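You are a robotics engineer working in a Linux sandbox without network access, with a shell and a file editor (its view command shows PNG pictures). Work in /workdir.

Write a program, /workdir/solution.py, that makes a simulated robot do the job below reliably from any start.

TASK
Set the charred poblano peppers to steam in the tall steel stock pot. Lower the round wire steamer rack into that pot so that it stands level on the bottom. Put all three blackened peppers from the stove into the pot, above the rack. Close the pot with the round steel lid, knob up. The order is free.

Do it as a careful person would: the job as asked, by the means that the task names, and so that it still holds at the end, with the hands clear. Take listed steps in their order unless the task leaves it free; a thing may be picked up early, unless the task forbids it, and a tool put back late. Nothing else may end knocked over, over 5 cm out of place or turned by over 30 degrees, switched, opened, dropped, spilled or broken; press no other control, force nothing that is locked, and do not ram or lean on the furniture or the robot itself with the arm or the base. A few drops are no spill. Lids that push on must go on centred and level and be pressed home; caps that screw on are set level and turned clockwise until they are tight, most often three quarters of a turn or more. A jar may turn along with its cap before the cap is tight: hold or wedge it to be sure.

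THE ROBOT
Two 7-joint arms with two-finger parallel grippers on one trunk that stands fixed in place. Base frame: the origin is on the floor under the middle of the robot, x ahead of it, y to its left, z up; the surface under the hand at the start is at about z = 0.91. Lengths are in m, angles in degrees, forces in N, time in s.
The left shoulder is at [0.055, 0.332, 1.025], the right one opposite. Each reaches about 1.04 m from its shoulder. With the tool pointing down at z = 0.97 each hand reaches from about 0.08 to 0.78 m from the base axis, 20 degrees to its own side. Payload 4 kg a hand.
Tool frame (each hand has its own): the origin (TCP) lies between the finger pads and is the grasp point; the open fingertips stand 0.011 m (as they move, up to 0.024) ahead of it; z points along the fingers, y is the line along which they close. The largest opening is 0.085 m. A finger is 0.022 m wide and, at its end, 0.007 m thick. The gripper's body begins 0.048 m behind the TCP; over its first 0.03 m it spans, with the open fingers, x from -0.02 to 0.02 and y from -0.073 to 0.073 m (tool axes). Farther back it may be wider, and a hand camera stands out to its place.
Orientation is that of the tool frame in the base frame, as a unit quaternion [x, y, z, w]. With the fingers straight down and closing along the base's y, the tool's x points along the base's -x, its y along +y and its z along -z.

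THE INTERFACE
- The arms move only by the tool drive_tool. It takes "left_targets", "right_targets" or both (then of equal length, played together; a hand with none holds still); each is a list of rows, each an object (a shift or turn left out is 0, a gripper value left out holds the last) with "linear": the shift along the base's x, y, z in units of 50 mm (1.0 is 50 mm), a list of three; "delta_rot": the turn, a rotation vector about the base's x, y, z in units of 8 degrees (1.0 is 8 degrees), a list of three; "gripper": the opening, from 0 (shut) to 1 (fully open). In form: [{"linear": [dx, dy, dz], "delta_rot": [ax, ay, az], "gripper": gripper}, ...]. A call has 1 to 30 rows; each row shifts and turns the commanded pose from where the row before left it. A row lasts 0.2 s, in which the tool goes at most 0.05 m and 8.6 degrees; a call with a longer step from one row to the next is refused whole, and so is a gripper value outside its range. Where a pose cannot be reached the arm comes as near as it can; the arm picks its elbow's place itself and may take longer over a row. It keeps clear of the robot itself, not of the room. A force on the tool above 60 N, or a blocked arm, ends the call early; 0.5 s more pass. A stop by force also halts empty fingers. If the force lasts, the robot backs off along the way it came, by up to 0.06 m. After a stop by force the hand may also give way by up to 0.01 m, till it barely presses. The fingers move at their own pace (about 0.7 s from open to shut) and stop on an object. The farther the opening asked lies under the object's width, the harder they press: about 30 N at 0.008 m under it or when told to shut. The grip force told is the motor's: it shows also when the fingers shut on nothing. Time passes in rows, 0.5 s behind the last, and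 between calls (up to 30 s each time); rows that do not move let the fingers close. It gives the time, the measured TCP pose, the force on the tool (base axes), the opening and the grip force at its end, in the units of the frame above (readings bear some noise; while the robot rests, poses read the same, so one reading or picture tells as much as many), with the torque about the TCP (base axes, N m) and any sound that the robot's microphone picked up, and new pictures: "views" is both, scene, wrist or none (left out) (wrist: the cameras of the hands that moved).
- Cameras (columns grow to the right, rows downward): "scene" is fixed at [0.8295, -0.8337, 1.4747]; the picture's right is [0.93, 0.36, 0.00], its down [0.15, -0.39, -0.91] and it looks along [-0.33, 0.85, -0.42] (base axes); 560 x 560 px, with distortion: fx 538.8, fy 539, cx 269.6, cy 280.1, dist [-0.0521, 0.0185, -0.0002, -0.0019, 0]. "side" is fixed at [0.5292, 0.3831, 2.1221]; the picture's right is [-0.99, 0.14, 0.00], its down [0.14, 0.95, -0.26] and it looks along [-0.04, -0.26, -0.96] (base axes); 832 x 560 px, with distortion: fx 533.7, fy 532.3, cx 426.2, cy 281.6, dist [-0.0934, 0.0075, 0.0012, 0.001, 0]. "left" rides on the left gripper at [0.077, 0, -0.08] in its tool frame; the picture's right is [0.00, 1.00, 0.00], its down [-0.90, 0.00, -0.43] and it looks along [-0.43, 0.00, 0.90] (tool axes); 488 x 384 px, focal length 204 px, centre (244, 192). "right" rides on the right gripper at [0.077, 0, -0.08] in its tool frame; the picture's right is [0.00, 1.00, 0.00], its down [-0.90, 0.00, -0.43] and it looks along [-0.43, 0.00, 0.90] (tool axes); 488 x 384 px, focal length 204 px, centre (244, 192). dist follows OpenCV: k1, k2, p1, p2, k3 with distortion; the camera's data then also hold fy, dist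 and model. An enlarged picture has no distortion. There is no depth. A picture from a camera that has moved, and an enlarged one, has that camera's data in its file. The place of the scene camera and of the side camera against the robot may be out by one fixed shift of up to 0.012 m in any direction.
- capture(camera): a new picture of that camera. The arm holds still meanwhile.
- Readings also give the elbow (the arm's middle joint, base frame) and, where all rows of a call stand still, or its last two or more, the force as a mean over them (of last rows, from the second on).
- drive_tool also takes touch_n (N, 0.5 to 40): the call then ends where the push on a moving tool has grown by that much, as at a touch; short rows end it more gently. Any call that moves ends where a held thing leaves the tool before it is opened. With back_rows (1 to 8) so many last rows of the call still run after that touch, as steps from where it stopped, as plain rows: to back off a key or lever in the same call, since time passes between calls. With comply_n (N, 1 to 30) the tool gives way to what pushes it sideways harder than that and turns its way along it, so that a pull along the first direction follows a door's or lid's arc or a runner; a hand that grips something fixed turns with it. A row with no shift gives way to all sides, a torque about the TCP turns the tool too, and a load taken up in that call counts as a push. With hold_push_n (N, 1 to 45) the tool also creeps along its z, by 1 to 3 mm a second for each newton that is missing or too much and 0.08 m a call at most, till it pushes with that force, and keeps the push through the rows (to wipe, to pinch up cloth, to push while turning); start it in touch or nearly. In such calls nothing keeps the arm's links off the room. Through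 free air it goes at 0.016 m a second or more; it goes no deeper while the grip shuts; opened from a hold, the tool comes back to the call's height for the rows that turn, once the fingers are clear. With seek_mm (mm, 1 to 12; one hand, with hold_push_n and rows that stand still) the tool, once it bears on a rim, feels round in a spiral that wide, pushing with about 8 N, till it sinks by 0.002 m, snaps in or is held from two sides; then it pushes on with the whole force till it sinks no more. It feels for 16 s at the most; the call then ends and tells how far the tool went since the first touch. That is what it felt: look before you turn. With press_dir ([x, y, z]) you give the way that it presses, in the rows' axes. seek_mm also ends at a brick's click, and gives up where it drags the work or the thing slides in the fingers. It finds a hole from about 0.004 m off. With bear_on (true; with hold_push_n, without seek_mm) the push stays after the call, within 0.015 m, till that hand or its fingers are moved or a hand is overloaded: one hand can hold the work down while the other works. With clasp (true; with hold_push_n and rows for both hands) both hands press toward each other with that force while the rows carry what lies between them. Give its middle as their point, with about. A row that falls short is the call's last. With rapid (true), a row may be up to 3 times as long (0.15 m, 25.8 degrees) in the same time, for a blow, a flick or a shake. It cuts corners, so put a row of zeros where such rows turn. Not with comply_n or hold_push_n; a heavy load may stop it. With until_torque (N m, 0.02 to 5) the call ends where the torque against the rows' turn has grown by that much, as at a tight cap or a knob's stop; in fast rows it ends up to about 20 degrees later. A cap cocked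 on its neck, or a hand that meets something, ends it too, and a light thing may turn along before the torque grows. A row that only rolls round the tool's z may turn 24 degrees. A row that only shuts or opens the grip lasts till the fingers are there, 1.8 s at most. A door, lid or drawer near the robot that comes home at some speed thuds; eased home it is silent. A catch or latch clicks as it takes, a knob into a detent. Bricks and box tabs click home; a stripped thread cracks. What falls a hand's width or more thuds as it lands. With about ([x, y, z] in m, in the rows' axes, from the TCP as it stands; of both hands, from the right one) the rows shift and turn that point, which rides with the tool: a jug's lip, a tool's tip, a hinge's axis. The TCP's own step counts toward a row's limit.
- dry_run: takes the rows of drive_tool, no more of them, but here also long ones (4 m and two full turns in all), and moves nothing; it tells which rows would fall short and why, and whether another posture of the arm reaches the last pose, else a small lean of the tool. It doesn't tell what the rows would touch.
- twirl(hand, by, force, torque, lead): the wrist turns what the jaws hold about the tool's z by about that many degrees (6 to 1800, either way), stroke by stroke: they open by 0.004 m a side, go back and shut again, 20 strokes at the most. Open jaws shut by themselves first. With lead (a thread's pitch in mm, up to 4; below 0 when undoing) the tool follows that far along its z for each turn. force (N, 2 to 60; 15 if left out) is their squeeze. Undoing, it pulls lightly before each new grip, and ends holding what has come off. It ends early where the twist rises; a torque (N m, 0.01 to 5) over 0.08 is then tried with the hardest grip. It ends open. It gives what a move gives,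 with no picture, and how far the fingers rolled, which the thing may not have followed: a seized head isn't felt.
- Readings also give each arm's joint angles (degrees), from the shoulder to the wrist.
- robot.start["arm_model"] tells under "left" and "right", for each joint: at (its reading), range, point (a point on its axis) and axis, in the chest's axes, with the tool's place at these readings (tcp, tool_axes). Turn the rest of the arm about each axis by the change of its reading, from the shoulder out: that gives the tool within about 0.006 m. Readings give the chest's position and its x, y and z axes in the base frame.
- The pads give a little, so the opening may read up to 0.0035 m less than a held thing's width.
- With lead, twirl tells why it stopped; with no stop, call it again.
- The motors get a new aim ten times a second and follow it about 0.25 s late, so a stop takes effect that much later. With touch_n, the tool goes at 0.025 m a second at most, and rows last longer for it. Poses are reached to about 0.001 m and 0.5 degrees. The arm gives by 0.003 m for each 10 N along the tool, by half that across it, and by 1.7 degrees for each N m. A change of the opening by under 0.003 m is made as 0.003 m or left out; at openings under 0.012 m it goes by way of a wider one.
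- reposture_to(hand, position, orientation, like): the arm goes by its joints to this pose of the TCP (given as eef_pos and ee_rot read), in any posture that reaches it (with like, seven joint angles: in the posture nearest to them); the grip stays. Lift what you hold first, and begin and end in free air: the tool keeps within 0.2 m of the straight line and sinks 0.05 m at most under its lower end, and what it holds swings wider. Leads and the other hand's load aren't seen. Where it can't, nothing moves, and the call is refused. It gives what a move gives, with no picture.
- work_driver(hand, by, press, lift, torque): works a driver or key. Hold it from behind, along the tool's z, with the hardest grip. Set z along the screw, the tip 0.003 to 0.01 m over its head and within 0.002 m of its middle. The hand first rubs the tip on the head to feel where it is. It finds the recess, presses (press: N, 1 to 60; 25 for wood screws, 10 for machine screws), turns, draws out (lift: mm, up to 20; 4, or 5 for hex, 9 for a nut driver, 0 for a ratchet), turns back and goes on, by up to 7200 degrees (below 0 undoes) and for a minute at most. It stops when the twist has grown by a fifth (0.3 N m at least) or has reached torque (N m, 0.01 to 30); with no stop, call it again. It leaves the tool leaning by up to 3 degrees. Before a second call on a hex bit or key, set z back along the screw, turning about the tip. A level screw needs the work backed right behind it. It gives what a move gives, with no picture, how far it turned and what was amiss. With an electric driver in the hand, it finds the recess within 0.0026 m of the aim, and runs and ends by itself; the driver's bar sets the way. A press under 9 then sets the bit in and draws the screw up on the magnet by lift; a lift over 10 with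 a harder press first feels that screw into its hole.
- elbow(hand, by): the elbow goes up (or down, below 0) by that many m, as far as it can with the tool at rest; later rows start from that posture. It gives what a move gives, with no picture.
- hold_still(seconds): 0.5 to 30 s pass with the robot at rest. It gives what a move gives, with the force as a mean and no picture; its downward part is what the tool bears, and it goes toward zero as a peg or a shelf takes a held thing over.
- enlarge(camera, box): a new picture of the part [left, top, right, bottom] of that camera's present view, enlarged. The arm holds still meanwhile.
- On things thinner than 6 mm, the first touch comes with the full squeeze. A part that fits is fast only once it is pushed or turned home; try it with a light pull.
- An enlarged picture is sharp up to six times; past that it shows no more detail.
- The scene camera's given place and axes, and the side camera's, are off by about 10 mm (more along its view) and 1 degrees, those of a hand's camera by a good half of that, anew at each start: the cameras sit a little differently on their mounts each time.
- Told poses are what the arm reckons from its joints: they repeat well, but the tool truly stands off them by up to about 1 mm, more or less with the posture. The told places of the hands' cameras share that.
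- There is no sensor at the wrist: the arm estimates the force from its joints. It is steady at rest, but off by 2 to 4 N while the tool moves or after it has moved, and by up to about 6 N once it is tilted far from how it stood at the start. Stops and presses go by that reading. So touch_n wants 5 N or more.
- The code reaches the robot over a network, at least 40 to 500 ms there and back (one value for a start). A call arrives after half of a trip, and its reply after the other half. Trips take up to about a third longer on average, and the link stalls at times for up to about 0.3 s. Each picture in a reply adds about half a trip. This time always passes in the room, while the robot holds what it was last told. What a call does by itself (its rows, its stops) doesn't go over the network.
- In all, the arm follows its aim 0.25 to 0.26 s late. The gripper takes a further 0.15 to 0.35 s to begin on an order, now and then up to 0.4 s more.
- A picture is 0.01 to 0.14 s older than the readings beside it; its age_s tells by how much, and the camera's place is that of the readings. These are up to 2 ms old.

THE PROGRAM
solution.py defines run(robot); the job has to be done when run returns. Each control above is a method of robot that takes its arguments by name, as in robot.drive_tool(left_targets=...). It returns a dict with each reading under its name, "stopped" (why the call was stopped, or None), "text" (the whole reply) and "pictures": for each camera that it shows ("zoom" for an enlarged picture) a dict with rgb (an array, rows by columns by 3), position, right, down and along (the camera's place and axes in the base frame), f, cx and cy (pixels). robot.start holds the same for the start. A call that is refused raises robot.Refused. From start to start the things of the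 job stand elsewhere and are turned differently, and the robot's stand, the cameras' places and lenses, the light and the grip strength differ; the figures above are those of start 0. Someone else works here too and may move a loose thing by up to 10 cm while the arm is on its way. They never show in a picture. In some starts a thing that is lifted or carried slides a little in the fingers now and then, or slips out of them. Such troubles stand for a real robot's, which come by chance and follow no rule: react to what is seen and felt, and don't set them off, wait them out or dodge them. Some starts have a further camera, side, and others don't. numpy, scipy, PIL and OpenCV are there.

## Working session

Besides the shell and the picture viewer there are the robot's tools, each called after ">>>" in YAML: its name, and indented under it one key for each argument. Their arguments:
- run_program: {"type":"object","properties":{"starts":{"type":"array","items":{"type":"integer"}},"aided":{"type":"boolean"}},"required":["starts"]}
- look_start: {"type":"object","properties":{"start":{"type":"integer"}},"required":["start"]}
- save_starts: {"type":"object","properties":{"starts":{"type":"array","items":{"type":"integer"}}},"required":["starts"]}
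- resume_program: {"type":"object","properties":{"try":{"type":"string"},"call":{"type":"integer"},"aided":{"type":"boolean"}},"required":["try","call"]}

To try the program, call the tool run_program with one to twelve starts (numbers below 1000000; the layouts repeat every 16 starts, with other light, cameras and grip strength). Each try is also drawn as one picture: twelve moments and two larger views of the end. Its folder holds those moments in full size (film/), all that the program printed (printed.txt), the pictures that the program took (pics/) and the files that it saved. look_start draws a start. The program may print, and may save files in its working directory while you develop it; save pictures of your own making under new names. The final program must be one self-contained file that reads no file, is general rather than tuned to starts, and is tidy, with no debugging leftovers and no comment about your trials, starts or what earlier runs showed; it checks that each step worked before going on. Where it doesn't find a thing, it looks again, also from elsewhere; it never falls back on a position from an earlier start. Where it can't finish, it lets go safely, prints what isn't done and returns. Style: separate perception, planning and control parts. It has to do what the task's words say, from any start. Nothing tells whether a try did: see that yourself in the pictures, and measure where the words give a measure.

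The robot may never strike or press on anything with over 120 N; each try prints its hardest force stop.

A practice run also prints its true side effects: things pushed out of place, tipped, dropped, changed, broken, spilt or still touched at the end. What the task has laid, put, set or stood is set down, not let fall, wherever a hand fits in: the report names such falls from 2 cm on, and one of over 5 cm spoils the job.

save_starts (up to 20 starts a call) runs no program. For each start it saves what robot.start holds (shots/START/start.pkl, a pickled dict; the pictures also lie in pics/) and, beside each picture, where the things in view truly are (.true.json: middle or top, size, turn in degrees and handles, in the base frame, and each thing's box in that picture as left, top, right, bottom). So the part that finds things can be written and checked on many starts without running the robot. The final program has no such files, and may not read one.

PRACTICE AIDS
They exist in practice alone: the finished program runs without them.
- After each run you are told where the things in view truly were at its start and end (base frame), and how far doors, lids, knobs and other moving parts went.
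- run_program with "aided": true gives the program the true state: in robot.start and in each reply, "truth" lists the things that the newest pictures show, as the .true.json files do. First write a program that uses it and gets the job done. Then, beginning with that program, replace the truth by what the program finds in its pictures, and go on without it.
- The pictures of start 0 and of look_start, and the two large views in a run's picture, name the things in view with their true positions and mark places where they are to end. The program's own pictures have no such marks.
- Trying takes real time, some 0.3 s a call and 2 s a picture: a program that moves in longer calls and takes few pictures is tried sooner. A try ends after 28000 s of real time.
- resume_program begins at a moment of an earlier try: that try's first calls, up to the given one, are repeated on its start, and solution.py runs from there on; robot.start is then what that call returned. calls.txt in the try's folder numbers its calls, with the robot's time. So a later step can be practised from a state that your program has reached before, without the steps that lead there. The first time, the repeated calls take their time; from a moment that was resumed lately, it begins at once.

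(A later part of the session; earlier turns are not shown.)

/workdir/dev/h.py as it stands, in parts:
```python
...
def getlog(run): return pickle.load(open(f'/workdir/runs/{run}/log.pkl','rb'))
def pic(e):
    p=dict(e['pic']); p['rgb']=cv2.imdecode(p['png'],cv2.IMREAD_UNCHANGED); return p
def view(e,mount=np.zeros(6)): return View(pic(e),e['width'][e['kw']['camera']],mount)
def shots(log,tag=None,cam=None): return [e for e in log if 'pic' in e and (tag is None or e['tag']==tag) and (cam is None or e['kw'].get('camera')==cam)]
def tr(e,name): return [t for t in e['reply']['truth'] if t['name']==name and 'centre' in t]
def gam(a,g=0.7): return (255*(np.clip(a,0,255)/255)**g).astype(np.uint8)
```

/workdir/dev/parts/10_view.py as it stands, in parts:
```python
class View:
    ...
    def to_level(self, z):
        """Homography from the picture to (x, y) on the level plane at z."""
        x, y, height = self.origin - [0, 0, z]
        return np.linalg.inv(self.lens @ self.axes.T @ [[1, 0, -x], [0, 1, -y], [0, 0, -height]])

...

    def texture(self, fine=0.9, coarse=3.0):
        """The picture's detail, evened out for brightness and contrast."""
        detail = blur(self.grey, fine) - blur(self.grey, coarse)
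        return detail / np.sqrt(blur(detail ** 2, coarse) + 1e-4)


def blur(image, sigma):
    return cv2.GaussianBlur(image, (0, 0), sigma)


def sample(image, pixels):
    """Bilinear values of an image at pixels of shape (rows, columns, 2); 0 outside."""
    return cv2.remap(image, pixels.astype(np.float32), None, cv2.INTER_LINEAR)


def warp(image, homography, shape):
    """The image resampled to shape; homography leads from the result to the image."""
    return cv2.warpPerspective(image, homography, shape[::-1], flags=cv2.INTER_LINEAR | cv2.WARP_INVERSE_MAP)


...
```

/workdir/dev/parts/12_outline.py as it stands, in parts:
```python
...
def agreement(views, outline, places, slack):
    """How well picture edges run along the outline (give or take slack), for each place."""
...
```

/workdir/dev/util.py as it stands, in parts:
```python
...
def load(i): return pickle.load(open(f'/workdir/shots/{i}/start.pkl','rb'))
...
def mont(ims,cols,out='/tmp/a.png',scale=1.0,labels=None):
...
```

```bash
cd /workdir; cat dev/parts/12_outline.py dev/parts/20_reach.py dev/parts/30_arm.py
```

```text
def ring(radius, z=0.0, count=90):
    """An outline: short strokes of shape (count, 2 ends, 3)."""
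    angles = np.linspace(0, 2 * np.pi, count, endpoint=False)[:, None] + [0, 1e-3 / radius]
    return np.stack([radius * np.cos(angles), radius * np.sin(angles), np.full(angles.shape, z)], axis=-1)


def rods(offsets):
    """An outline of chords of the rack, running along x."""
    return np.array([[[x, y, 0], [x + 1e-3, y, 0]] for y in offsets for x in np.arange(-0.09, 0.095, 0.01)
                     if np.hypot(x, y) < RACK_RADIUS - 0.008])


# z is the height of a thing's rim when it stands on the worktop; outlines are given from there.
Kind = namedtuple("Kind", "name z radius rim detail")
POT = Kind("pot", RIM_Z, POT_OUTER, np.vstack([ring(POT_OUTER), ring(POT_INNER)]), ring(0.111, -0.183))
RACK = Kind("rack", WORKTOP + 0.036, RACK_RADIUS, ring(RACK_RADIUS, count=140), rods(ROD_PITCH * np.arange(-4, 5)))
LID = Kind("lid", WORKTOP + 0.011, LID_RADIUS, ring(LID_RADIUS), ring(KNOB_RADIUS, KNOB_RISE, 30))


class Sighting(namedtuple("Sighting", "pos axes score")):
    @property
    def tilt(self):
        return np.degrees(np.arccos(np.clip(self.axes[2, 2], -1, 1)))


def agreement(views, outline, places, slack):
    """How well picture edges run along the outline (give or take slack), for each place."""
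    total, weight = np.zeros(len(places)), np.zeros(len(places))
    for view in views:
        distance = view.origin[2] - places[0, 2] - outline[0, 0, 2]
        edges = view.edges(slack * view.lens[0, 0] / max(distance, 0.08))
        for first in range(0, len(places), 4000):
            part = slice(first, first + 4000)
            pixels = view.project((places[part, None, None] + outline).astype(np.float32))
            du, dv = np.moveaxis(pixels[:, :, 1] - pixels[:, :, 0], -1, 0)
            cos2, sin2, clear = np.moveaxis(sample(edges, pixels[:, :, 0]), -1, 0)
            along = (cos2 * (dv ** 2 - du ** 2) - sin2 * 2 * du * dv) / (du ** 2 + dv ** 2 + 1e-12)
            total[part] += np.sum(along * clear, axis=1)
            weight[part] += np.sum(clear, axis=1)
    return total / np.maximum(weight, 0.5 * len(outline))


def refine(views, outline, guess, free):
    """Climb to the best fit. free picks from x, y, z and the turns about them."""
    def moved(values):
        change = np.zeros(6)
        change[list(free)] = values
        return guess.pos + change[:3], Rotation.from_rotvec(change[3:] * 10).as_matrix() @ guess.axes

    def misfit(values, slack):
        pos, axes = moved(values)
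        return -agreement(views, outline @ axes.T, pos[None], slack)[0]

    values = np.zeros(len(free))
    for slack in (0.003, 0.0015, 0.0008):
        simplex = values + slack * np.vstack([np.zeros(len(free)), np.eye(len(free))])
        best = optimize.minimize(misfit, values, (slack,), "Nelder-Mead",
                                 options={"initial_simplex": simplex, "xatol": 1e-4, "fatol": 1e-3})
        values = best.x
    return Sighting(*moved(values), -best.fun)


def find_round(views, kind, middle, span, avoid=()):
    """The best match of a level thing within span of middle, outside the (place, radius) to avoid."""
    x, y = np.meshgrid(*(np.arange(c - s, c + s, 0.005) for c, s in zip(middle, np.broadcast_to(span, 2))))
    places = np.column_stack([x.ravel(), y.ravel(), np.full(x.size, kind.z)])
    scores = agreement(views, kind.rim[::2], places, 0.0025)
    for place, radius in avoid:
        scores[np.linalg.norm(places[:, :2] - place[:2], axis=1) < radius] = -1
    found = []
    for _ in range(3):
        peak = places[scores.argmax()]
        scores[np.linalg.norm(places - peak, axis=1) < 0.02] = -1
        seen = refine(views, kind.rim, Sighting(peak, np.eye(3), 0), (0, 1))
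        turns = [spin(yaw) for yaw in range(0, 180, 2)] if kind is RACK else [np.eye(3)]
        axes = max(turns, key=lambda turn: agreement(views, kind.detail @ turn.T, seen.pos[None], 0.0015)[0])
        found.append(refine(views, np.vstack([kind.rim, kind.detail]), Sighting(seen.pos, axes, 0),
                            (0, 1, 5) if kind is RACK else (0, 1)))
    find_round.dbg = found
    return max(found, key=lambda seen: seen.score)


class Reach:
    """Where an arm can hold its tool, elbow up and with the wrist clear of wall cabinets."""
    WRIST_BEND = 112.0
    HEADROOM = (0.62, 1.37)     # beyond this x the wrist stays under this z

    def __init__(self, start, side):
        model = start["arm_model"][side]
        joints = np.array(model["point"])
        self.shoulder = np.array(start["chest position"]) + joints[1] @ np.array(start["chest axes"])
        self.upper = np.linalg.norm(joints[3] - joints[1])
        self.fore = np.linalg.norm(joints[5] - joints[3])
        self.hand = np.linalg.norm(model["tcp"] - joints[5])

    def heading(self, pos):
        return bearing(pos[:2] - self.shoulder[:2])

    def distance(self, pos):
        return np.linalg.norm(pos[..., :2] - self.shoulder[:2], axis=-1)

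    def _allows(self, pos, fingers):
        wrist = pos - self.hand * fingers
        span = np.linalg.norm(wrist - self.shoulder, axis=1, keepdims=True)
        out = (wrist - self.shoulder) / span
        up = [0, 0, 1] - out * out[:, 2:]
        up /= np.linalg.norm(up, axis=1, keepdims=True)
        along = (span ** 2 + self.upper ** 2 - self.fore ** 2) / (2 * span)
        elbow = self.shoulder + along * out + np.sqrt(np.maximum(self.upper ** 2 - along ** 2, 0)) * up
        bend = np.sum((wrist - elbow) * fingers, axis=1) / self.fore
        x, z = self.HEADROOM
        return ((span[:, 0] < self.upper + self.fore - 0.010)
                & (bend > np.cos(np.radians(self.WRIST_BEND)))
                & (wrist[:, 0] < x + 2 * np.maximum(z - wrist[:, 2], 0)))

    def extra_lean(self, pose):
        """The least further lean away from the shoulder that brings a pose within reach."""
        extra = np.arange(0, 65, 0.25)
        lean = spin(pose.yaw)[:2, :2] @ pose.lean + np.outer(extra, unit(self.heading(pose.pos)))
        angle = np.radians(np.linalg.norm(lean, axis=1, keepdims=True))
        fingers = np.hstack([np.radians(lean) * np.sinc(angle / np.pi), -np.cos(angle)])
        allowed = self._allows(pose.pos, fingers)
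        return extra[allowed.argmax()] if allowed.any() else np.inf

    def fit(self, pose):
        extra = self.extra_lean(pose)
        if np.isinf(extra):
            raise Trouble(f"{np.round(pose.pos, 2)} is out of reach")
        return Pose(pose.pos, pose.yaw, pose.lean + extra * unit(self.heading(pose.pos) - pose.yaw))

    def viewpoint(self, target, camera_z, shift=(0.0, 0.0)):
        """A pose with the camera as nearly over the target as reach and the fingers allow."""
        yaw = self.heading(target)
        for back in np.arange(0, 0.4, 0.01):
            camera = at(target[:2] - back * unit(yaw) + shift, camera_z)
            sight = np.degrees(np.arctan2(back, camera_z - target[2]))
            aim = Pose(camera, yaw, (sight + CAMERA_PITCH - 11, 0))
            pose = aim.to(camera - aim.axes @ CAMERA_PLACE)
            if self.extra_lean(pose) == 0:
                return pose
        raise Trouble(f"no view of {np.round(target, 2)}")


class Arm:
    """Moves one arm and takes pictures with its camera."""

    def __init__(self, robot, side):
        self.robot, self.side = robot, side
        self.reach = Reach(robot.start, side)
        self.reply = robot.start
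        self.mount = np.zeros(6)
        model = robot.start["arm_model"][side]
        self.pose = self._measured(np.copysign(180, model["at"][6] * model["axis"][6][2]))

    def _measured(self, near_yaw):
        axes = Rotation.from_quat(self.reply[f"{self.side}_ee_rot"]).as_matrix()
        return Pose.from_axes(self.reply[f"{self.side}_eef_pos"], axes, near_yaw)

    @property
    def opening(self):
        return self.reply[f"{self.side}_gripper_width"]

    def _drive(self, rows, **options):
        self.reply = self.robot.drive_tool(**{f"{self.side}_targets": rows}, **options)
        return self.reply["stopped"]

    def _steps(self, start, goal, stride, eased):
        """Poses from start to goal, each within reach and one row from the last."""
        turn = abs(goal.yaw - start.yaw) + np.linalg.norm(goal.lean - start.lean)
        count = max(np.linalg.norm(goal.pos - start.pos) / stride, turn / 7.0)
        shares = np.linspace(0, 1, int(count * (1.5 if eased else 1)) + 2)[1:]
        if eased:
            shares = shares ** 2 * (3 - 2 * shares)
        return [self.reach.fit(start.toward(goal, share)) for share in shares]

    def move(self, *goals, stride=0.045, touch=None):
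        """Go through the goals on straight lines. Gives why it stopped short, or None."""
        path, start = [self.pose], self.pose
        for goal in goals:
            for step in self._steps(start, goal, stride, eased=touch is None):
                last = path[-1]
                parts = int(np.degrees(Rotation.from_matrix(step.axes @ last.axes.T).magnitude()) / 7.9) + 1
                path += [last.toward(step, (k + 1) / parts) for k in range(parts)]
            start = goal
        options = {} if touch is None else {"touch_n": touch}
        for first in range(0, len(path) - 1, 30):
            leg = path[first:first + 31]
            rows = [{"linear": ((b.pos - a.pos) / 0.05).tolist(),
                     "delta_rot": (Rotation.from_matrix(b.axes @ a.axes.T).as_rotvec(degrees=True) / 8).tolist()}
                    for a, b in zip(leg, leg[1:])]
            stopped = self._drive(rows, **options)
            measured = self._measured(leg[len(leg) // 2].yaw)
            if stopped or np.linalg.norm(measured.pos - leg[-1].pos) > 0.006:
                self.pose = measured
                return stopped or "fell short"
            self.pose = leg[-1]
        return None

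    def grip(self, opening):
        self._drive([{"gripper": float(np.clip(opening / FULL_OPENING, 0, 1))}])
        return self.opening

    def unwind(self):
        """Turn the camera outward and take the posture with all joints mid-range."""
        x, y, _ = self.pose.pos
        self.move(Pose((x, y, TRAVEL_Z), self.pose.yaw / 2))
        self.home = Pose((x + 0.04, y, TRAVEL_Z), 0, (10, 0))
        self.reply = self.robot.reposture_to(
            hand=self.side, position=self.home.pos.tolist(), like=[0, 10, 0, 80, 0, 80, 0],
            orientation=Rotation.from_matrix(self.home.axes).as_quat().tolist())
        self.pose = self._measured(0)
```

```bash
cd /workdir; cat dev/rec.py dev/collect.py dev/h.py dev/util.py dev/t4.py
```

```text
import pickle, sys, time
np.set_printoptions(precision=4, suppress=True, linewidth=200)
class Rec:
    def __init__(s, robot):
        s._r=robot; s.start=robot.start; s.Refused=robot.Refused; s.log=[]; s.tag=''; s.truth={}; s.width={'left':0.085,'right':0.085}; s.n=0; s.clock=0
    def __getattr__(s,name):
        f=getattr(s._r,name)
        def call(**kw):
            r=f(**kw); s.n+=1
            for h in s.width:
                s.width[h]=r.get(h+'_gripper_width',s.width[h])
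            s.clock=r.get('clock',s.clock)
            fr=sys._getframe(1); st=[]
            while fr and len(st)<6: st.append(fr.f_code.co_name); fr=fr.f_back
            e=dict(n=s.n,call=name,tag=s.tag,stack=st,clock=s.clock,kw={k:v for k,v in kw.items() if 'targets' not in k},width=dict(s.width),
                   reply={k:v for k,v in r.items() if k not in('pictures',)})
            if r.get('pictures'):
                p=dict(list(r['pictures'].values())[0]); p['png']=cv2.imencode('.png',p.pop('rgb'))[1]; e['pic']=p
            s.log.append(e)
            if r.get('stopped'): print('   [stop]',s.n,s.clock,r['stopped'][:150])
            if 'out of reach' in r['text']: print('   [reach]',s.n,[l for l in r['text'].split('\n') if 'out of reach' in l])
            return r
        return call
    def save(s): pickle.dump(s.log,open('log.pkl','wb'))

def run(robot):
    robot=Rec(robot)
    try: job(robot)
    finally: robot.save()
def zoom_box(pose,target,half):
    P=np.array([at(target[:2]+half*unit(a),target[2]) for a in range(0,360,30)])
    q=(P-pose.pos)@pose.axes-CAMERA_PLACE; c,s=unit(CAMERA_PITCH)
    d=-s*q[:,0]+c*q[:,2]; uv=np.c_[q[:,1]/d,(-c*q[:,0]-s*q[:,2])/d]*FOCAL+PICTURE_SIZE/2
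    return [*np.maximum(uv.min(0),0).astype(int).tolist(),*np.minimum(uv.max(0),PICTURE_SIZE).astype(int).tolist()]
def job(robot):
    L=Arm(robot,'left');R=Arm(robot,'right')
    def shot(A,tag,target=None,half=None):
        robot.tag=tag
        r=robot.capture(camera=A.side) if target is None else robot.enlarge(camera=A.side,box=zoom_box(A.pose,target,half))
        return r['truth']
    def camat(c,yaw,lean=CAMERA_PITCH):
        p=Pose(c,yaw,(lean,0)); return p.to(p.pos-p.axes@CAMERA_PLACE)
    T={}
    for A in (L,R): A.unwind()
    for A,c in ((L,np.array([0.55,0.25,1.30])),(R,np.array([0.55,-0.30,1.30]))):
        for d,yaw,lean in (((0,0,0),0,25.4),((0,0,0),65,25.4),((0,0.08,0),0,25.4),((-0.07,0,0),0,25.4),((0,0,0),0,8),((0.03,0,0),0,45),((0,0,0),-65,25.4),((0,-0.08,0),0,25.4)):
            A.move(camat(c+d,yaw,lean))
            for t in shot(A,'cal'):
                if 'centre' in t: T.setdefault(t['name'],{})[tuple(t['size']) if 'size' in t else 0]=np.array(t['centre'])
        if A is L:
            A.move(camat([0.55,0.03,1.30],-25)); shot(A,'survey')
            for name,z,cz,half in (('tamale pot',1.103,1.31,0.14),('steamer rack',0.948,1.24,0.125),('tamale pot lid',0.92,1.24,0.14)):
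                tg=at(list(T[name].values())[0],z)
                for sh in ((0,0),(0,0.05)):
                    A.move(A.reach.viewpoint(tg,cz,sh)); shot(A,name,tg,half)
            A.move(A.home)
    peps=np.array(list(T['charred poblano pepper'].values())); tg=at(peps.mean(0),0.97)
    for sh in [np.zeros(2)]+[0.035*unit(a) for a in range(15,360,60)]:
        R.move(R.reach.viewpoint(tg,1.24,sh)); shot(R,'stove',tg,0.125)
    tg=at(list(T['tamale pot'].values())[0],1.103)
    R.move(R.reach.viewpoint(tg,1.31)); shot(R,'tamale pot',tg,0.14)
    R.move(R.home)
import sys,glob,os,time
sys.path.insert(0,'/workdir/dev')
from util import *
for f in sorted(glob.glob('/workdir/dev/parts/*.py')): exec(compile(open(f).read(),f,'exec'))
def getlog(run): return pickle.load(open(f'/workdir/runs/{run}/log.pkl','rb'))
def pic(e):
    p=dict(e['pic']); p['rgb']=cv2.imdecode(p['png'],cv2.IMREAD_UNCHANGED); return p
def view(e,mount=np.zeros(6)): return View(pic(e),e['width'][e['kw']['camera']],mount)
def shots(log,tag=None,cam=None): return [e for e in log if 'pic' in e and (tag is None or e['tag']==tag) and (cam is None or e['kw'].get('camera')==cam)]
def tr(e,name): return [t for t in e['reply']['truth'] if t['name']==name and 'centre' in t]
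def gam(a,g=0.7): return (255*(np.clip(a,0,255)/255)**g).astype(np.uint8)
import pickle, numpy as np, json, glob, cv2
from scipy.spatial.transform import Rotation as R
np.set_printoptions(precision=4, suppress=True, linewidth=200)
def load(i): return pickle.load(open(f'/workdir/shots/{i}/start.pkl','rb'))
def truth(i):
    th={}
    for f in glob.glob(f'/workdir/shots/{i}/pics/*.true.json'):
        for t in json.load(open(f))['things']:
            if 'centre' in t: th[(t['name'],tuple(t['centre']))]=t
    return list(th.values())
def koff(i):
    g=[t for t in truth(i) if t['name']=='burner grate'][0]['centre']
    return np.array([g[0]-0.665,g[1]+0.275,0])
def ray(p,u,v):
    K=np.array([[p['f'],0,p['cx']],[0,p.get('fy',p['f']),p['cy']],[0,0,1]])
    d=np.array(p.get('dist',np.zeros(5)),float)
    x,y=cv2.undistortPoints(np.array([[[u,v]]],float),K,d)[0,0]
    r=x*np.array(p['right'])+y*np.array(p['down'])+np.array(p['along'])
    return np.array(p['position'],float),r/np.linalg.norm(r)
def tri(rays):
    A=0;b=0
    for o,d in rays:
        M=np.eye(3)-np.outer(d,d);A=A+M;b=b+M@o
    x=np.linalg.solve(A,b)
    return x,[round(float(np.linalg.norm(np.cross(x-o,d))),4) for o,d in rays]
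from PIL import Image, ImageDraw
def mont(ims,cols,out='/tmp/a.png',scale=1.0,labels=None):
    ims=[Image.open(i).convert('RGB') if isinstance(i,str) else (Image.fromarray(i) if isinstance(i,np.ndarray) else i) for i in ims]
    if scale!=1: ims=[i.resize((int(i.width*scale),int(i.height*scale)),Image.LANCZOS) for i in ims]
    w=max(i.width for i in ims);h=max(i.height for i in ims)
    M=Image.new('RGB',(w*cols,h*((len(ims)+cols-1)//cols)))
    for k,im in enumerate(ims):
        M.paste(im,((k%cols)*w,(k//cols)*h))
        if labels: ImageDraw.Draw(M).text(((k%cols)*w+3,(k//cols)*h+3),str(labels[k]),fill=(255,255,0))
    M.save(out)
from h import *
M=pickle.load(open('mounts.pkl','rb'))
for s in (0,3,8,11,12,13):
    log=getlog(f'005_start{s}');m=M[s,'left']
    cal=shots(log,'cal','left')
    V=[view(e,m) for e in [cal[0],cal[2],cal[5]]+shots(log,'survey')]
    avoid=[]
    for kind,name in ((POT,'tamale pot'),(LID,'tamale pot lid'),(RACK,'steamer rack')):
        t=time.time();f=find_round(V,kind,(0.62,0.22),(0.36,0.45),avoid);dt=time.time()-t
        oth=[round(q.score,2) for q in find_round.dbg]
        e=shots(log,name,'left');T=tr(e[0],name)[0]
        avoid.append((f.pos,0.18))
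        o=[]
        for ee in e:
            t=time.time();g=find_round([view(ee,m)],kind,f.pos[:2],0.03);o+=[((g.pos-T['centre'])[:2]*1000).round(1),round(g.score,2),round(wrap(bearing(g.axes[:,0])-T['yaw'],180),1) if kind is RACK else '']
        g=refine([view(ee,m) for ee in e],np.vstack([kind.rim,kind.detail]),g,range(6) if kind is RACK else range(5))
        print(s,kind.name,((f.pos-T['centre'])[:2]*1000).round(1),np.array(oth),round(dt,1),'|',*o,'| z',round((g.pos[2]-kind.z)*1000,1),round(g.tilt,1))
    e=shots(log,'tamale pot','right')[0];g=find_round([view(e,M[s,'right'])],POT,avoid[0][0][:2],0.03);print('   right',((g.pos-tr(e,'tamale pot')[0]['centre'])[:2]*1000).round(1),round(g.score,2))
```

View /workdir/start0/pics/000_side.png

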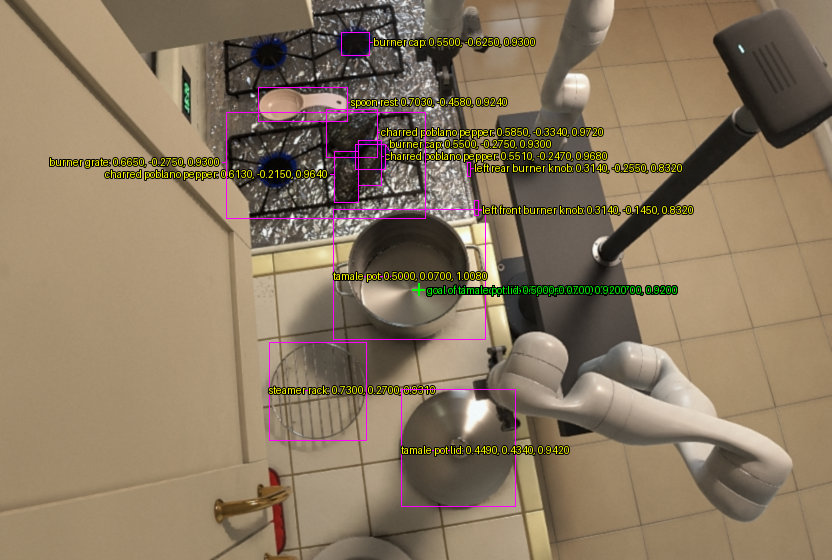

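```bash
cd /workdir/dev; cat > /tmp/v.py <<'E'
import sys; sys.path.insert(0,'/workdir/dev')
from h import *
ims=[];lab=[]
for s in (0,3,8,11,12,13):
    log=getlog(f'005_start{s}')
    e=shots(log,'stove')[0]
    ims.append(gam(pic(e)['rgb'])); lab.append(s); print(pic(e)['rgb'].shape,pic(e)['f'])
    for t in tr(e,'charred poblano pepper'): print({k:v for k,v in t.items() if k not in('box','name')})
mont(ims,3,labels=lab)
E
python /tmp/v.py; cat t1.py
```

```text
(384, 488, 3) 399.5
{'centre': [0.551, -0.247, 0.968], 'size': [0.118, 0.045, 0.037], 'yaw': 70.0, 'tilt': 3, 'foot_top_z': [0.948, 0.988]}
{'centre': [0.613, -0.215, 0.964], 'size': [0.12, 0.053, 0.038], 'yaw': 73.0, 'tilt': 13, 'foot_top_z': [0.932, 0.996]}
{'centre': [0.585, -0.334, 0.972], 'size': [0.159, 0.09, 0.043], 'yaw': -144.0, 'tilt': 0, 'foot_top_z': [0.95, 0.993]}
(384, 488, 3) 395.5
{'centre': [0.601, -0.347, 0.968], 'size': [0.118, 0.045, 0.037], 'yaw': 70.0, 'tilt': 3, 'foot_top_z': [0.948, 0.988]}
{'centre': [0.663, -0.315, 0.964], 'size': [0.12, 0.053, 0.038], 'yaw': 73.0, 'tilt': 13, 'foot_top_z': [0.932, 0.996]}
{'centre': [0.635, -0.434, 0.972], 'size': [0.159, 0.09, 0.043], 'yaw': -144.0, 'tilt': 0, 'foot_top_z': [0.95, 0.993]}
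(384, 488, 3) 395.5
{'centre': [0.651, -0.297, 0.968], 'size': [0.118, 0.045, 0.037], 'yaw': 70.0, 'tilt': 3, 'foot_top_z': [0.948, 0.988]}
{'centre': [0.713, -0.265, 0.964], 'size': [0.12, 0.053, 0.038], 'yaw': 73.0, 'tilt': 13, 'foot_top_z': [0.932, 0.996]}
{'centre': [0.685, -0.384, 0.972], 'size': [0.159, 0.09, 0.043], 'yaw': -144.0, 'tilt': 0, 'foot_top_z': [0.95, 0.993]}
(384, 488, 3) 399.5
{'centre': [0.651, -0.247, 0.968], 'size': [0.118, 0.045, 0.037], 'yaw': 70.0, 'tilt': 3, 'foot_top_z': [0.948, 0.988]}
{'centre': [0.713, -0.215, 0.964], 'size': [0.12, 0.053, 0.038], 'yaw': 73.0, 'tilt': 13, 'foot_top_z': [0.932, 0.996]}
{'centre': [0.685, -0.334, 0.972], 'size': [0.159, 0.09, 0.043], 'yaw': -144.0, 'tilt': 0, 'foot_top_z': [0.95, 0.993]}
(384, 488, 3) 395.5
{'centre': [0.601, -0.297, 0.968], 'size': [0.118, 0.045, 0.037], 'yaw': 70.0, 'tilt': 3, 'foot_top_z': [0.948, 0.988]}
{'centre': [0.663, -0.265, 0.964], 'size': [0.12, 0.053, 0.038], 'yaw': 73.0, 'tilt': 13, 'foot_top_z': [0.932, 0.996]}
{'centre': [0.635, -0.384, 0.972], 'size': [0.159, 0.09, 0.043], 'yaw': -144.0, 'tilt': 0, 'foot_top_z': [0.95, 0.993]}
(384, 488, 3) 395.5
{'centre': [0.551, -0.297, 0.968], 'size': [0.118, 0.045, 0.037], 'yaw': 70.0, 'tilt': 3, 'foot_top_z': [0.948, 0.988]}
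{'centre': [0.613, -0.265, 0.964], 'size': [0.12, 0.053, 0.038], 'yaw': 73.0, 'tilt': 13, 'foot_top_z': [0.932, 0.996]}
{'centre': [0.585, -0.384, 0.972], 'size': [0.159, 0.09, 0.043], 'yaw': -144.0, 'tilt': 0, 'foot_top_z': [0.95, 0.993]}
import sys; sys.path.insert(0,'dev')
from util import *
S=pickle.load(open('runs/002_start0/shots.pkl','rb'))
for s in S:
    p=s['pic']
    lid=[t['centre'] for t in s['truth'] if t['name']=='tamale pot lid']
    if s['cam']!='scene':
        C=np.array([p['right'],p['down'],p['along']]).T
        print(s['tag'],s['pos'],s['rot'].T@(p['position']-s['pos']),s['rot'].T@p['along'],lid)
V=[s['pic'] for s in S if s['tag']=='pz']
x0,y0,res,n=0.46,-0.43,0.001,300
def warp(img,p,z):
    C=np.array([p['right'],p['down'],p['along']]);K=np.array([[p['f'],0,p['cx']-.5],[0,p['f'],p['cy']-.5],[0,0,1]])
    H=K@C@np.array([[0,res,x0-p['position'][0]],[res,0,y0-p['position'][1]],[0,0,z-p['position'][2]]])
    return cv2.warpPerspective(img,H,(n,n),flags=cv2.INTER_LINEAR|cv2.WARP_INVERSE_MAP)
F=[]
for p in V:
    g=np.log(p['rgb'].astype(np.float32).mean(2)+8)
    d=cv2.GaussianBlur(g,(0,0),0.9)-cv2.GaussianBlur(g,(0,0),3)
    F.append(d/np.sqrt(cv2.GaussianBlur(d*d,(0,0),3)+1e-4))
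zs=np.arange(0.895,1.02,0.002);vol=[]
for z in zs:
    W=np.array([warp(f,p,z) for f,p in zip(F,V)])
    num=cv2.GaussianBlur(W.sum(0)**2-(W**2).sum(0),(0,0),3);den=cv2.GaussianBlur((W**2).sum(0),(0,0),3)*(len(W)-1)+1e-3
    vol.append(num/den)
vol=np.array(vol);h=zs[vol.argmax(0)];c=vol.max(0)
hm=cv2.applyColorMap(np.clip((h-0.895)/0.125*255,0,255).astype(np.uint8),cv2.COLORMAP_TURBO)[...,::-1]
mont([(255*(warp(V[0]['rgb'],V[0],0.97)/255)**0.6).astype(np.uint8),hm.copy(),np.clip(c*255,0,255).astype(np.uint8)],3,scale=2)
# hand geometry from the scene enlargements
for s in S:
    if s['cam']=='scene':
        p=s['pic']; print(s['pos'])
hs=[s for s in S if s['cam']=='scene']
def tool_xz(s,u,v,y=0):
    o,d=ray(s['pic'],u,v);o=s['rot'].T@(o-s['pos']);d=s['rot'].T@d
    return o+d*(y-o[1])/d[1]
s=hs[1]
tip=(tool_xz(s,817-560,504,0.046)+tool_xz(s,860-560,478,-0.046))/2
print('tip',tip); off=tip-np.array([0,0,0.011])
for nm,u,v,y in [('cube out',997,316,0),('cube low',973,353,0.014),('cube top',962,296,-0.014),('white out',974,228,-0.03),('white near',942,258,0.045),('white top',942,216,0.045),('block low',759,340,0.02),('block top',759,282,0.02),('bodyL',788,270,0),('bodyR',906,270,0)]:
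    print(nm,tool_xz(s,u-560,v,y)-off)
```

View /tmp/a.png

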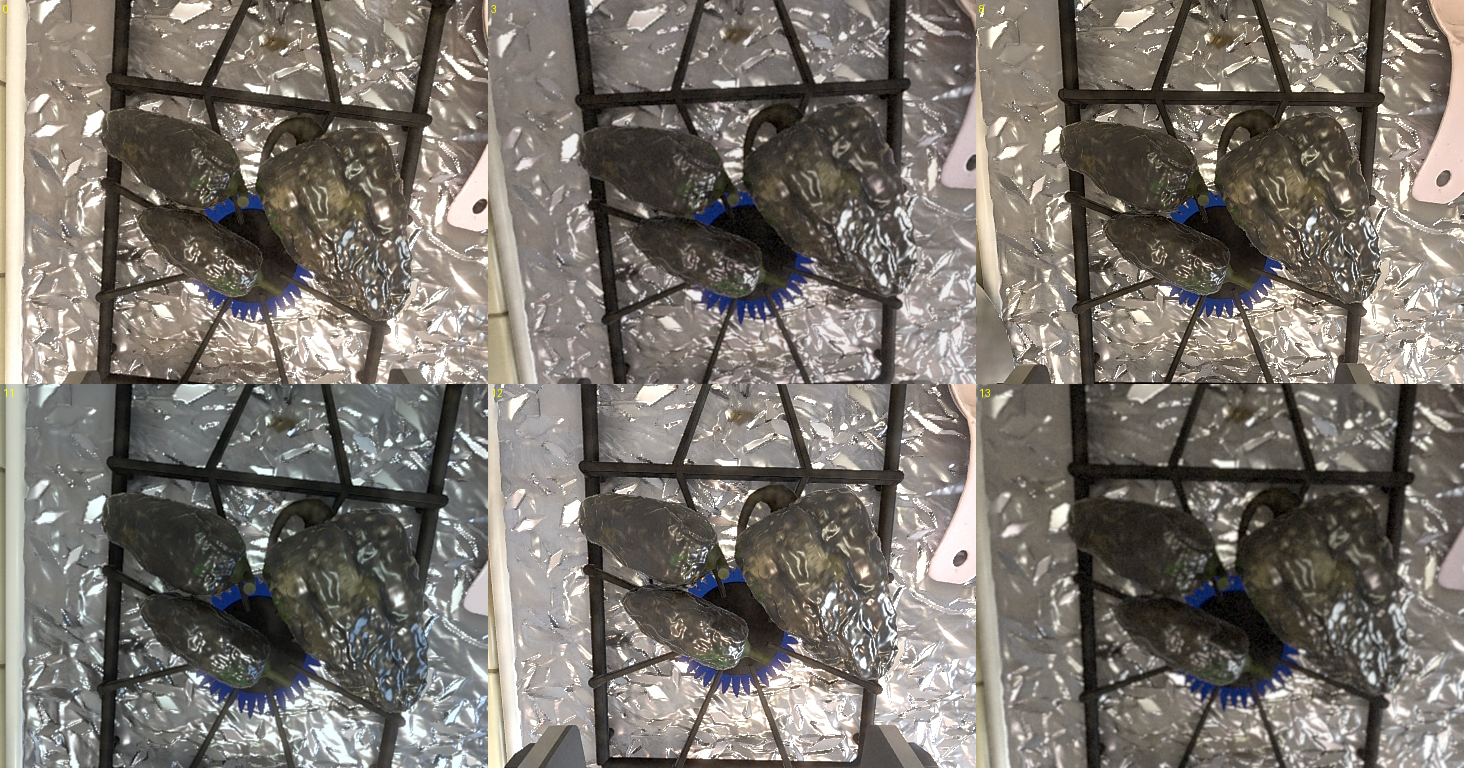

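```bash
cd /workdir/dev; cat > t5.py <<'E'
from h import *
M=pickle.load(open('mounts.pkl','rb'))
def box(a,r): return cv2.blur(a,(2*r+1,2*r+1))
def sweep(V,zs,r=5,eps=0.02,keep=4):
    ref=V[0]; g=blur(ref.grey,0.8)
    mg=box(g,r); vg=box(g*g,r)-mg*mg+eps
    def guided(c):
        mc=box(c,r); a=(box(g*c,r)-mg*mc)/vg
        return box(a,r)*g+box(mc-a*mg,r)
    F=[np.dstack([v.texture(0.8,2.5),blur(v.grey,0.8),v.clear]) for v in V]
    vol=[]
    for z in zs:
        cs=[]
        for v,f in zip(V[1:],F[1:]):
            w=warp(f,np.linalg.inv(v.to_level(z))@ref.to_level(z),g.shape)
            c=np.minimum(np.abs(w[...,0]-F[0][...,0]),1.2)+2*np.minimum(np.abs(w[...,1]-F[0][...,1]),0.3)
            cs.append(blur(np.where(w[...,2]>0.99,c,0.9),1.0))
        vol.append(guided(np.sort(cs,axis=0)[:keep].mean(0)))
    vol=np.array(vol)
    return zs[vol.argmin(0)],vol
def col(h,lo=0.895,hi=1.02): return cv2.applyColorMap(np.clip((h-lo)/(hi-lo)*255,0,255).astype(np.uint8),cv2.COLORMAP_TURBO)[...,::-1].copy()
if __name__=='__main__':
    ims=[]
    for s in (0,3,8,11,12,13):
        log=getlog(f'005_start{s}');V=[view(e,M[s,'right']) for e in shots(log,'stove')]
        t=time.time();h,vol=sweep(V,np.arange(0.895,1.02,0.0025));print(time.time()-t)
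        ims.append(col(h))
    mont(ims,3)
E
python t5.py
```

```text
1.54323410987854
1.5728697776794434
1.5516421794891357
1.6199569702148438
1.4646124839782715
1.5690791606903076
```

View /tmp/a.png

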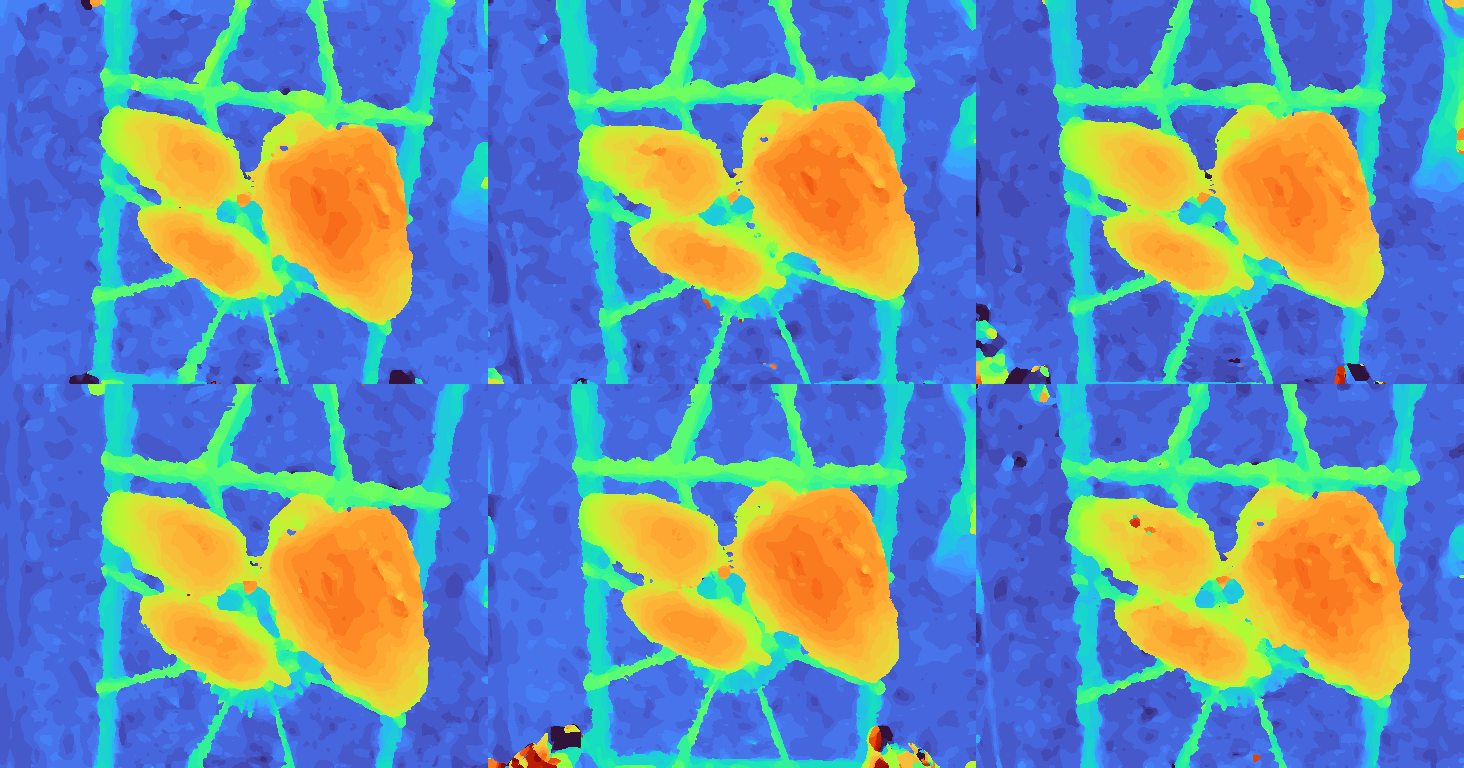

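```bash
cd /workdir/dev; cat > parts/14_relief.py <<'E'


def sweep(views, levels, window):
    """For each pixel of the first view, the level at which most other views look the same."""
    def mean(image):
        return cv2.blur(image, (window, window))

    layers = [np.dstack([view.texture(), blur(view.grey, 0.8), view.clear]) for view in views]
    guide = layers[0][..., 1]
    guide_mean = mean(guide)
    guide_spread = mean(guide ** 2) - guide_mean ** 2 + 0.008
    best, height = np.full(guide.shape, np.inf), np.zeros(guide.shape, np.float32)
    for z in levels:
        costs = []
        for view, layer in zip(views[1:], layers[1:]):
            other = warp(layer, np.linalg.inv(view.to_level(z)) @ views[0].to_level(z), guide.shape)
            gap = np.abs(other - layers[0])
            cost = np.minimum(gap[..., 0], 1.2) + 2 * np.minimum(gap[..., 1], 0.3)
            costs.append(blur(np.where(other[..., 2] > 0.99, cost, 0.9), 1.0))
        cost = np.sort(costs, axis=0)[:len(costs) * 2 // 3].mean(axis=0)
        slope = (mean(guide * cost) - guide_mean * mean(cost)) / guide_spread     # a guided filter
        cost = mean(slope) * guide + mean(mean(cost) - slope * guide_mean)
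        height[cost < best] = z
        best = np.minimum(best, cost)
    return cv2.medianBlur(height, 5)


class Relief:
    """Height and colour of what lies in a square round middle, indexed by x and y."""
    CELL = 0.0015

    def __init__(self, views, middle, half, levels):
        first = views[0]
        window = int(0.0037 * first.lens[0, 0] / (first.origin[2] - levels[len(levels) // 2])) * 2 + 1
        height = sweep(views, levels, max(window, 7))
        rows, columns = np.nonzero(first.clear)
        rays = first.rays(np.column_stack([columns, rows]).astype(float))
        z = height[rows, columns]
        points = first.origin + rays * ((z - first.origin[2]) / rays[:, 2])[:, None]
        self.corner, size = np.asarray(middle[:2]) - half, int(2 * half / self.CELL) + 1
        cells = np.rint(self.index(points[:, :2])).astype(int)
        order = [i for i in np.argsort(z) if 0 <= cells[i, 0] < size and 0 <= cells[i, 1] < size]
        self.height, self.rgb = np.zeros((size, size), np.float32), np.zeros((size, size, 3), np.float32)
        self.height[tuple(cells[order].T)] = z[order]
        self.rgb[tuple(cells[order].T)] = blur(first.rgb, 1)[rows, columns][order]
        gap, nearest = ndimage.distance_transform_edt(self.height == 0, return_indices=True)
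        self.rgb = self.rgb[tuple(nearest)]
        self.height = np.where(gap < 1.5, self.height[tuple(nearest)], levels[0]).astype(np.float32)
        self.brightness = np.median(first.rgb.mean(axis=2))

    def index(self, xy):
        return (xy - self.corner) / self.CELL

    def place(self, index):
        return self.corner + np.asarray(index) * self.CELL

    def read(self, layer, xy):
        """A layer's values at places of shape (rows, columns, 2)."""
        return sample(layer.astype(np.float32), self.index(xy)[..., ::-1])
E
sed -i 's/def texture(self, fine=0.9, coarse=3.0)/def texture(self, fine=0.8, coarse=2.5)/' parts/10_view.py
cat >> h.py <<'E'
def col(h,lo=0.895,hi=1.02): return cv2.applyColorMap(np.clip((h-lo)/(hi-lo)*255,0,255).astype(np.uint8),cv2.COLORMAP_TURBO)[...,::-1].copy()
def up(a): return np.ascontiguousarray(a[::-1,::-1])
E
cat > t5.py <<'E'
from h import *
M=pickle.load(open('mounts.pkl','rb'))
ims=[];Rs={}
for s in (0,3,8,11,12,13):
    log=getlog(f'005_start{s}');E=shots(log,'stove');V=[view(e,M[s,'right']) for e in E]
    T=tr(E[0],'charred poblano pepper');mid=np.mean([t['centre'] for t in T],0)
    t=time.time();r=Relief(V,mid,0.135,np.arange(0.895,1.02,0.0025));print(time.time()-t,r.brightness)
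    Rs[s]=(r.__dict__,T)
    if s in(0,3,13): ims+= [up(col(r.height)),up(gam(r.rgb,0.5))]
pickle.dump(Rs,open('reliefs.pkl','wb'))
mont(ims[0::2]+ims[1::2],3,scale=2.7)
E
python t5.py
```

```text
1.5967512130737305 91.666664
1.7743902206420898 80.666664
1.80625319480896 84.333336
1.7206778526306152 70.333336
1.767160415649414 113.333336
1.7853672504425049 62.0
```

View /tmp/a.png

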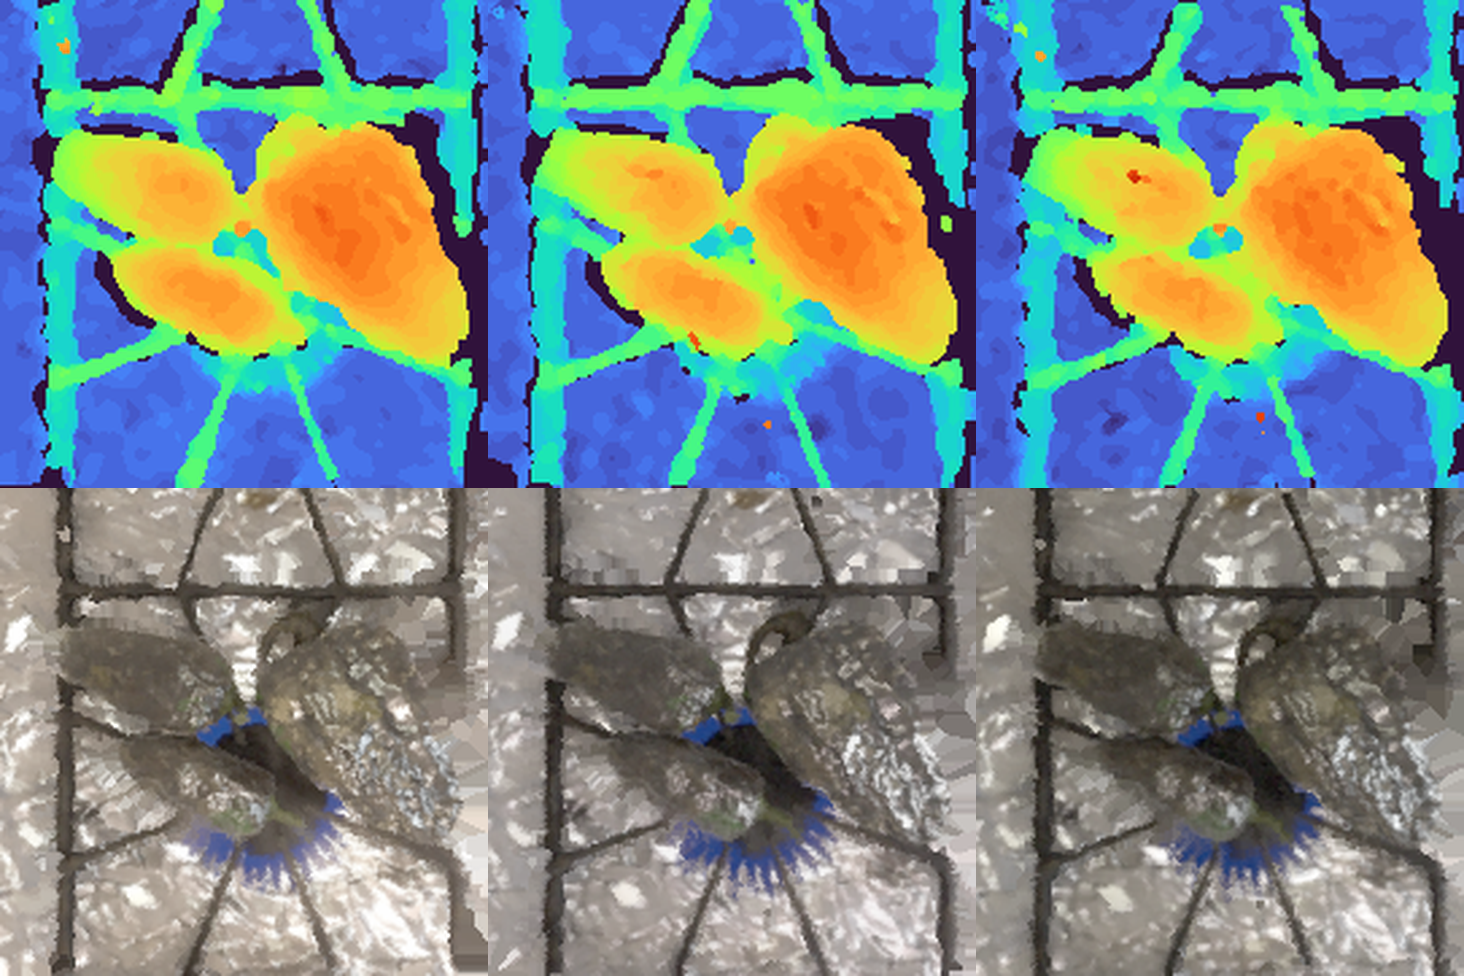

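```bash
cd /workdir/dev; cat > t6.py <<'E'
from h import *
M=pickle.load(open('mounts.pkl','rb'))
ims=[]
for s in (0,3,8,11,12,13):
    log=getlog(f'005_start{s}');m=M[s,'left']
    cal=shots(log,'cal','left')
    V=[view(e,m) for e in [cal[0],cal[2],cal[5]]+shots(log,'survey')]
    T=tr(shots(log,'steamer rack')[0],'steamer rack')[0]
    x,y=np.meshgrid(np.arange(0.3,0.98,0.004),np.arange(-0.2,0.67,0.004),indexing='ij')
    pl=np.c_[x.ravel(),y.ravel(),np.full(x.size,0.95)]
    t=time.time();sc=agreement(V,RACK.rim[::2],pl,0.002).reshape(x.shape);dt=time.time()-t
    pk=(sc==ndimage.maximum_filter(sc,9)); o=np.argsort(-sc[pk])[:8]
    print(s,T['centre'],round(dt,1),[(round(float(a),2),round(float(b),2),round(float(c),2)) for a,b,c in zip(x[pk][o],y[pk][o],sc[pk][o])])
    if s in (3,12): ims+=[gam(v.rgb) for v in V]
mont(ims,4,scale=0.8)
E
python t6.py
```

```text
0 [0.73, 0.27, 0.931] 2.1 [(0.9, 0.49, 0.47), (0.73, 0.27, 0.46), (0.71, 0.66, 0.36), (0.66, 0.66, 0.35), (0.41, 0.61, 0.34), (0.84, -0.14, 0.33), (0.89, 0.56, 0.31), (0.41, 0.66, 0.3)]
3 [0.78, 0.17, 0.931] 2.0 [(0.95, 0.39, 0.5), (0.74, 0.57, 0.4), (0.78, 0.17, 0.38), (0.96, 0.66, 0.36), (0.46, 0.51, 0.36), (0.74, 0.64, 0.29), (0.73, 0.62, 0.28), (0.93, 0.47, 0.28)]
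8 [0.831, 0.185, 0.931] 2.0 [(0.83, 0.18, 0.47), (0.79, 0.62, 0.4), (0.34, 0.6, 0.4), (0.76, 0.64, 0.39), (0.98, 0.45, 0.38), (0.98, 0.43, 0.37), (0.35, 0.56, 0.36), (0.83, -0.18, 0.34)]
11 [0.83, 0.27, 0.931] 2.0 [(0.83, 0.27, 0.48), (0.35, 0.62, 0.4), (0.75, 0.66, 0.37), (0.8, 0.66, 0.36), (0.98, 0.56, 0.31), (0.98, 0.5, 0.31), (0.52, 0.38, 0.3), (0.5, 0.07, 0.28)]
12 [0.759, 0.347, 0.931] 2.0 [(0.96, 0.44, 0.48), (0.76, 0.35, 0.45), (0.73, 0.66, 0.36), (0.74, 0.62, 0.34), (0.71, 0.62, 0.34), (0.46, 0.56, 0.32), (0.95, -0.2, 0.31), (0.93, 0.52, 0.31)]
13 [0.712, 0.274, 0.931] 2.0 [(0.71, 0.27, 0.49), (0.9, 0.44, 0.43), (0.68, 0.66, 0.36), (0.84, -0.2, 0.35), (0.69, 0.62, 0.35), (0.41, 0.56, 0.35), (0.71, 0.61, 0.34), (0.41, 0.58, 0.29)]
```

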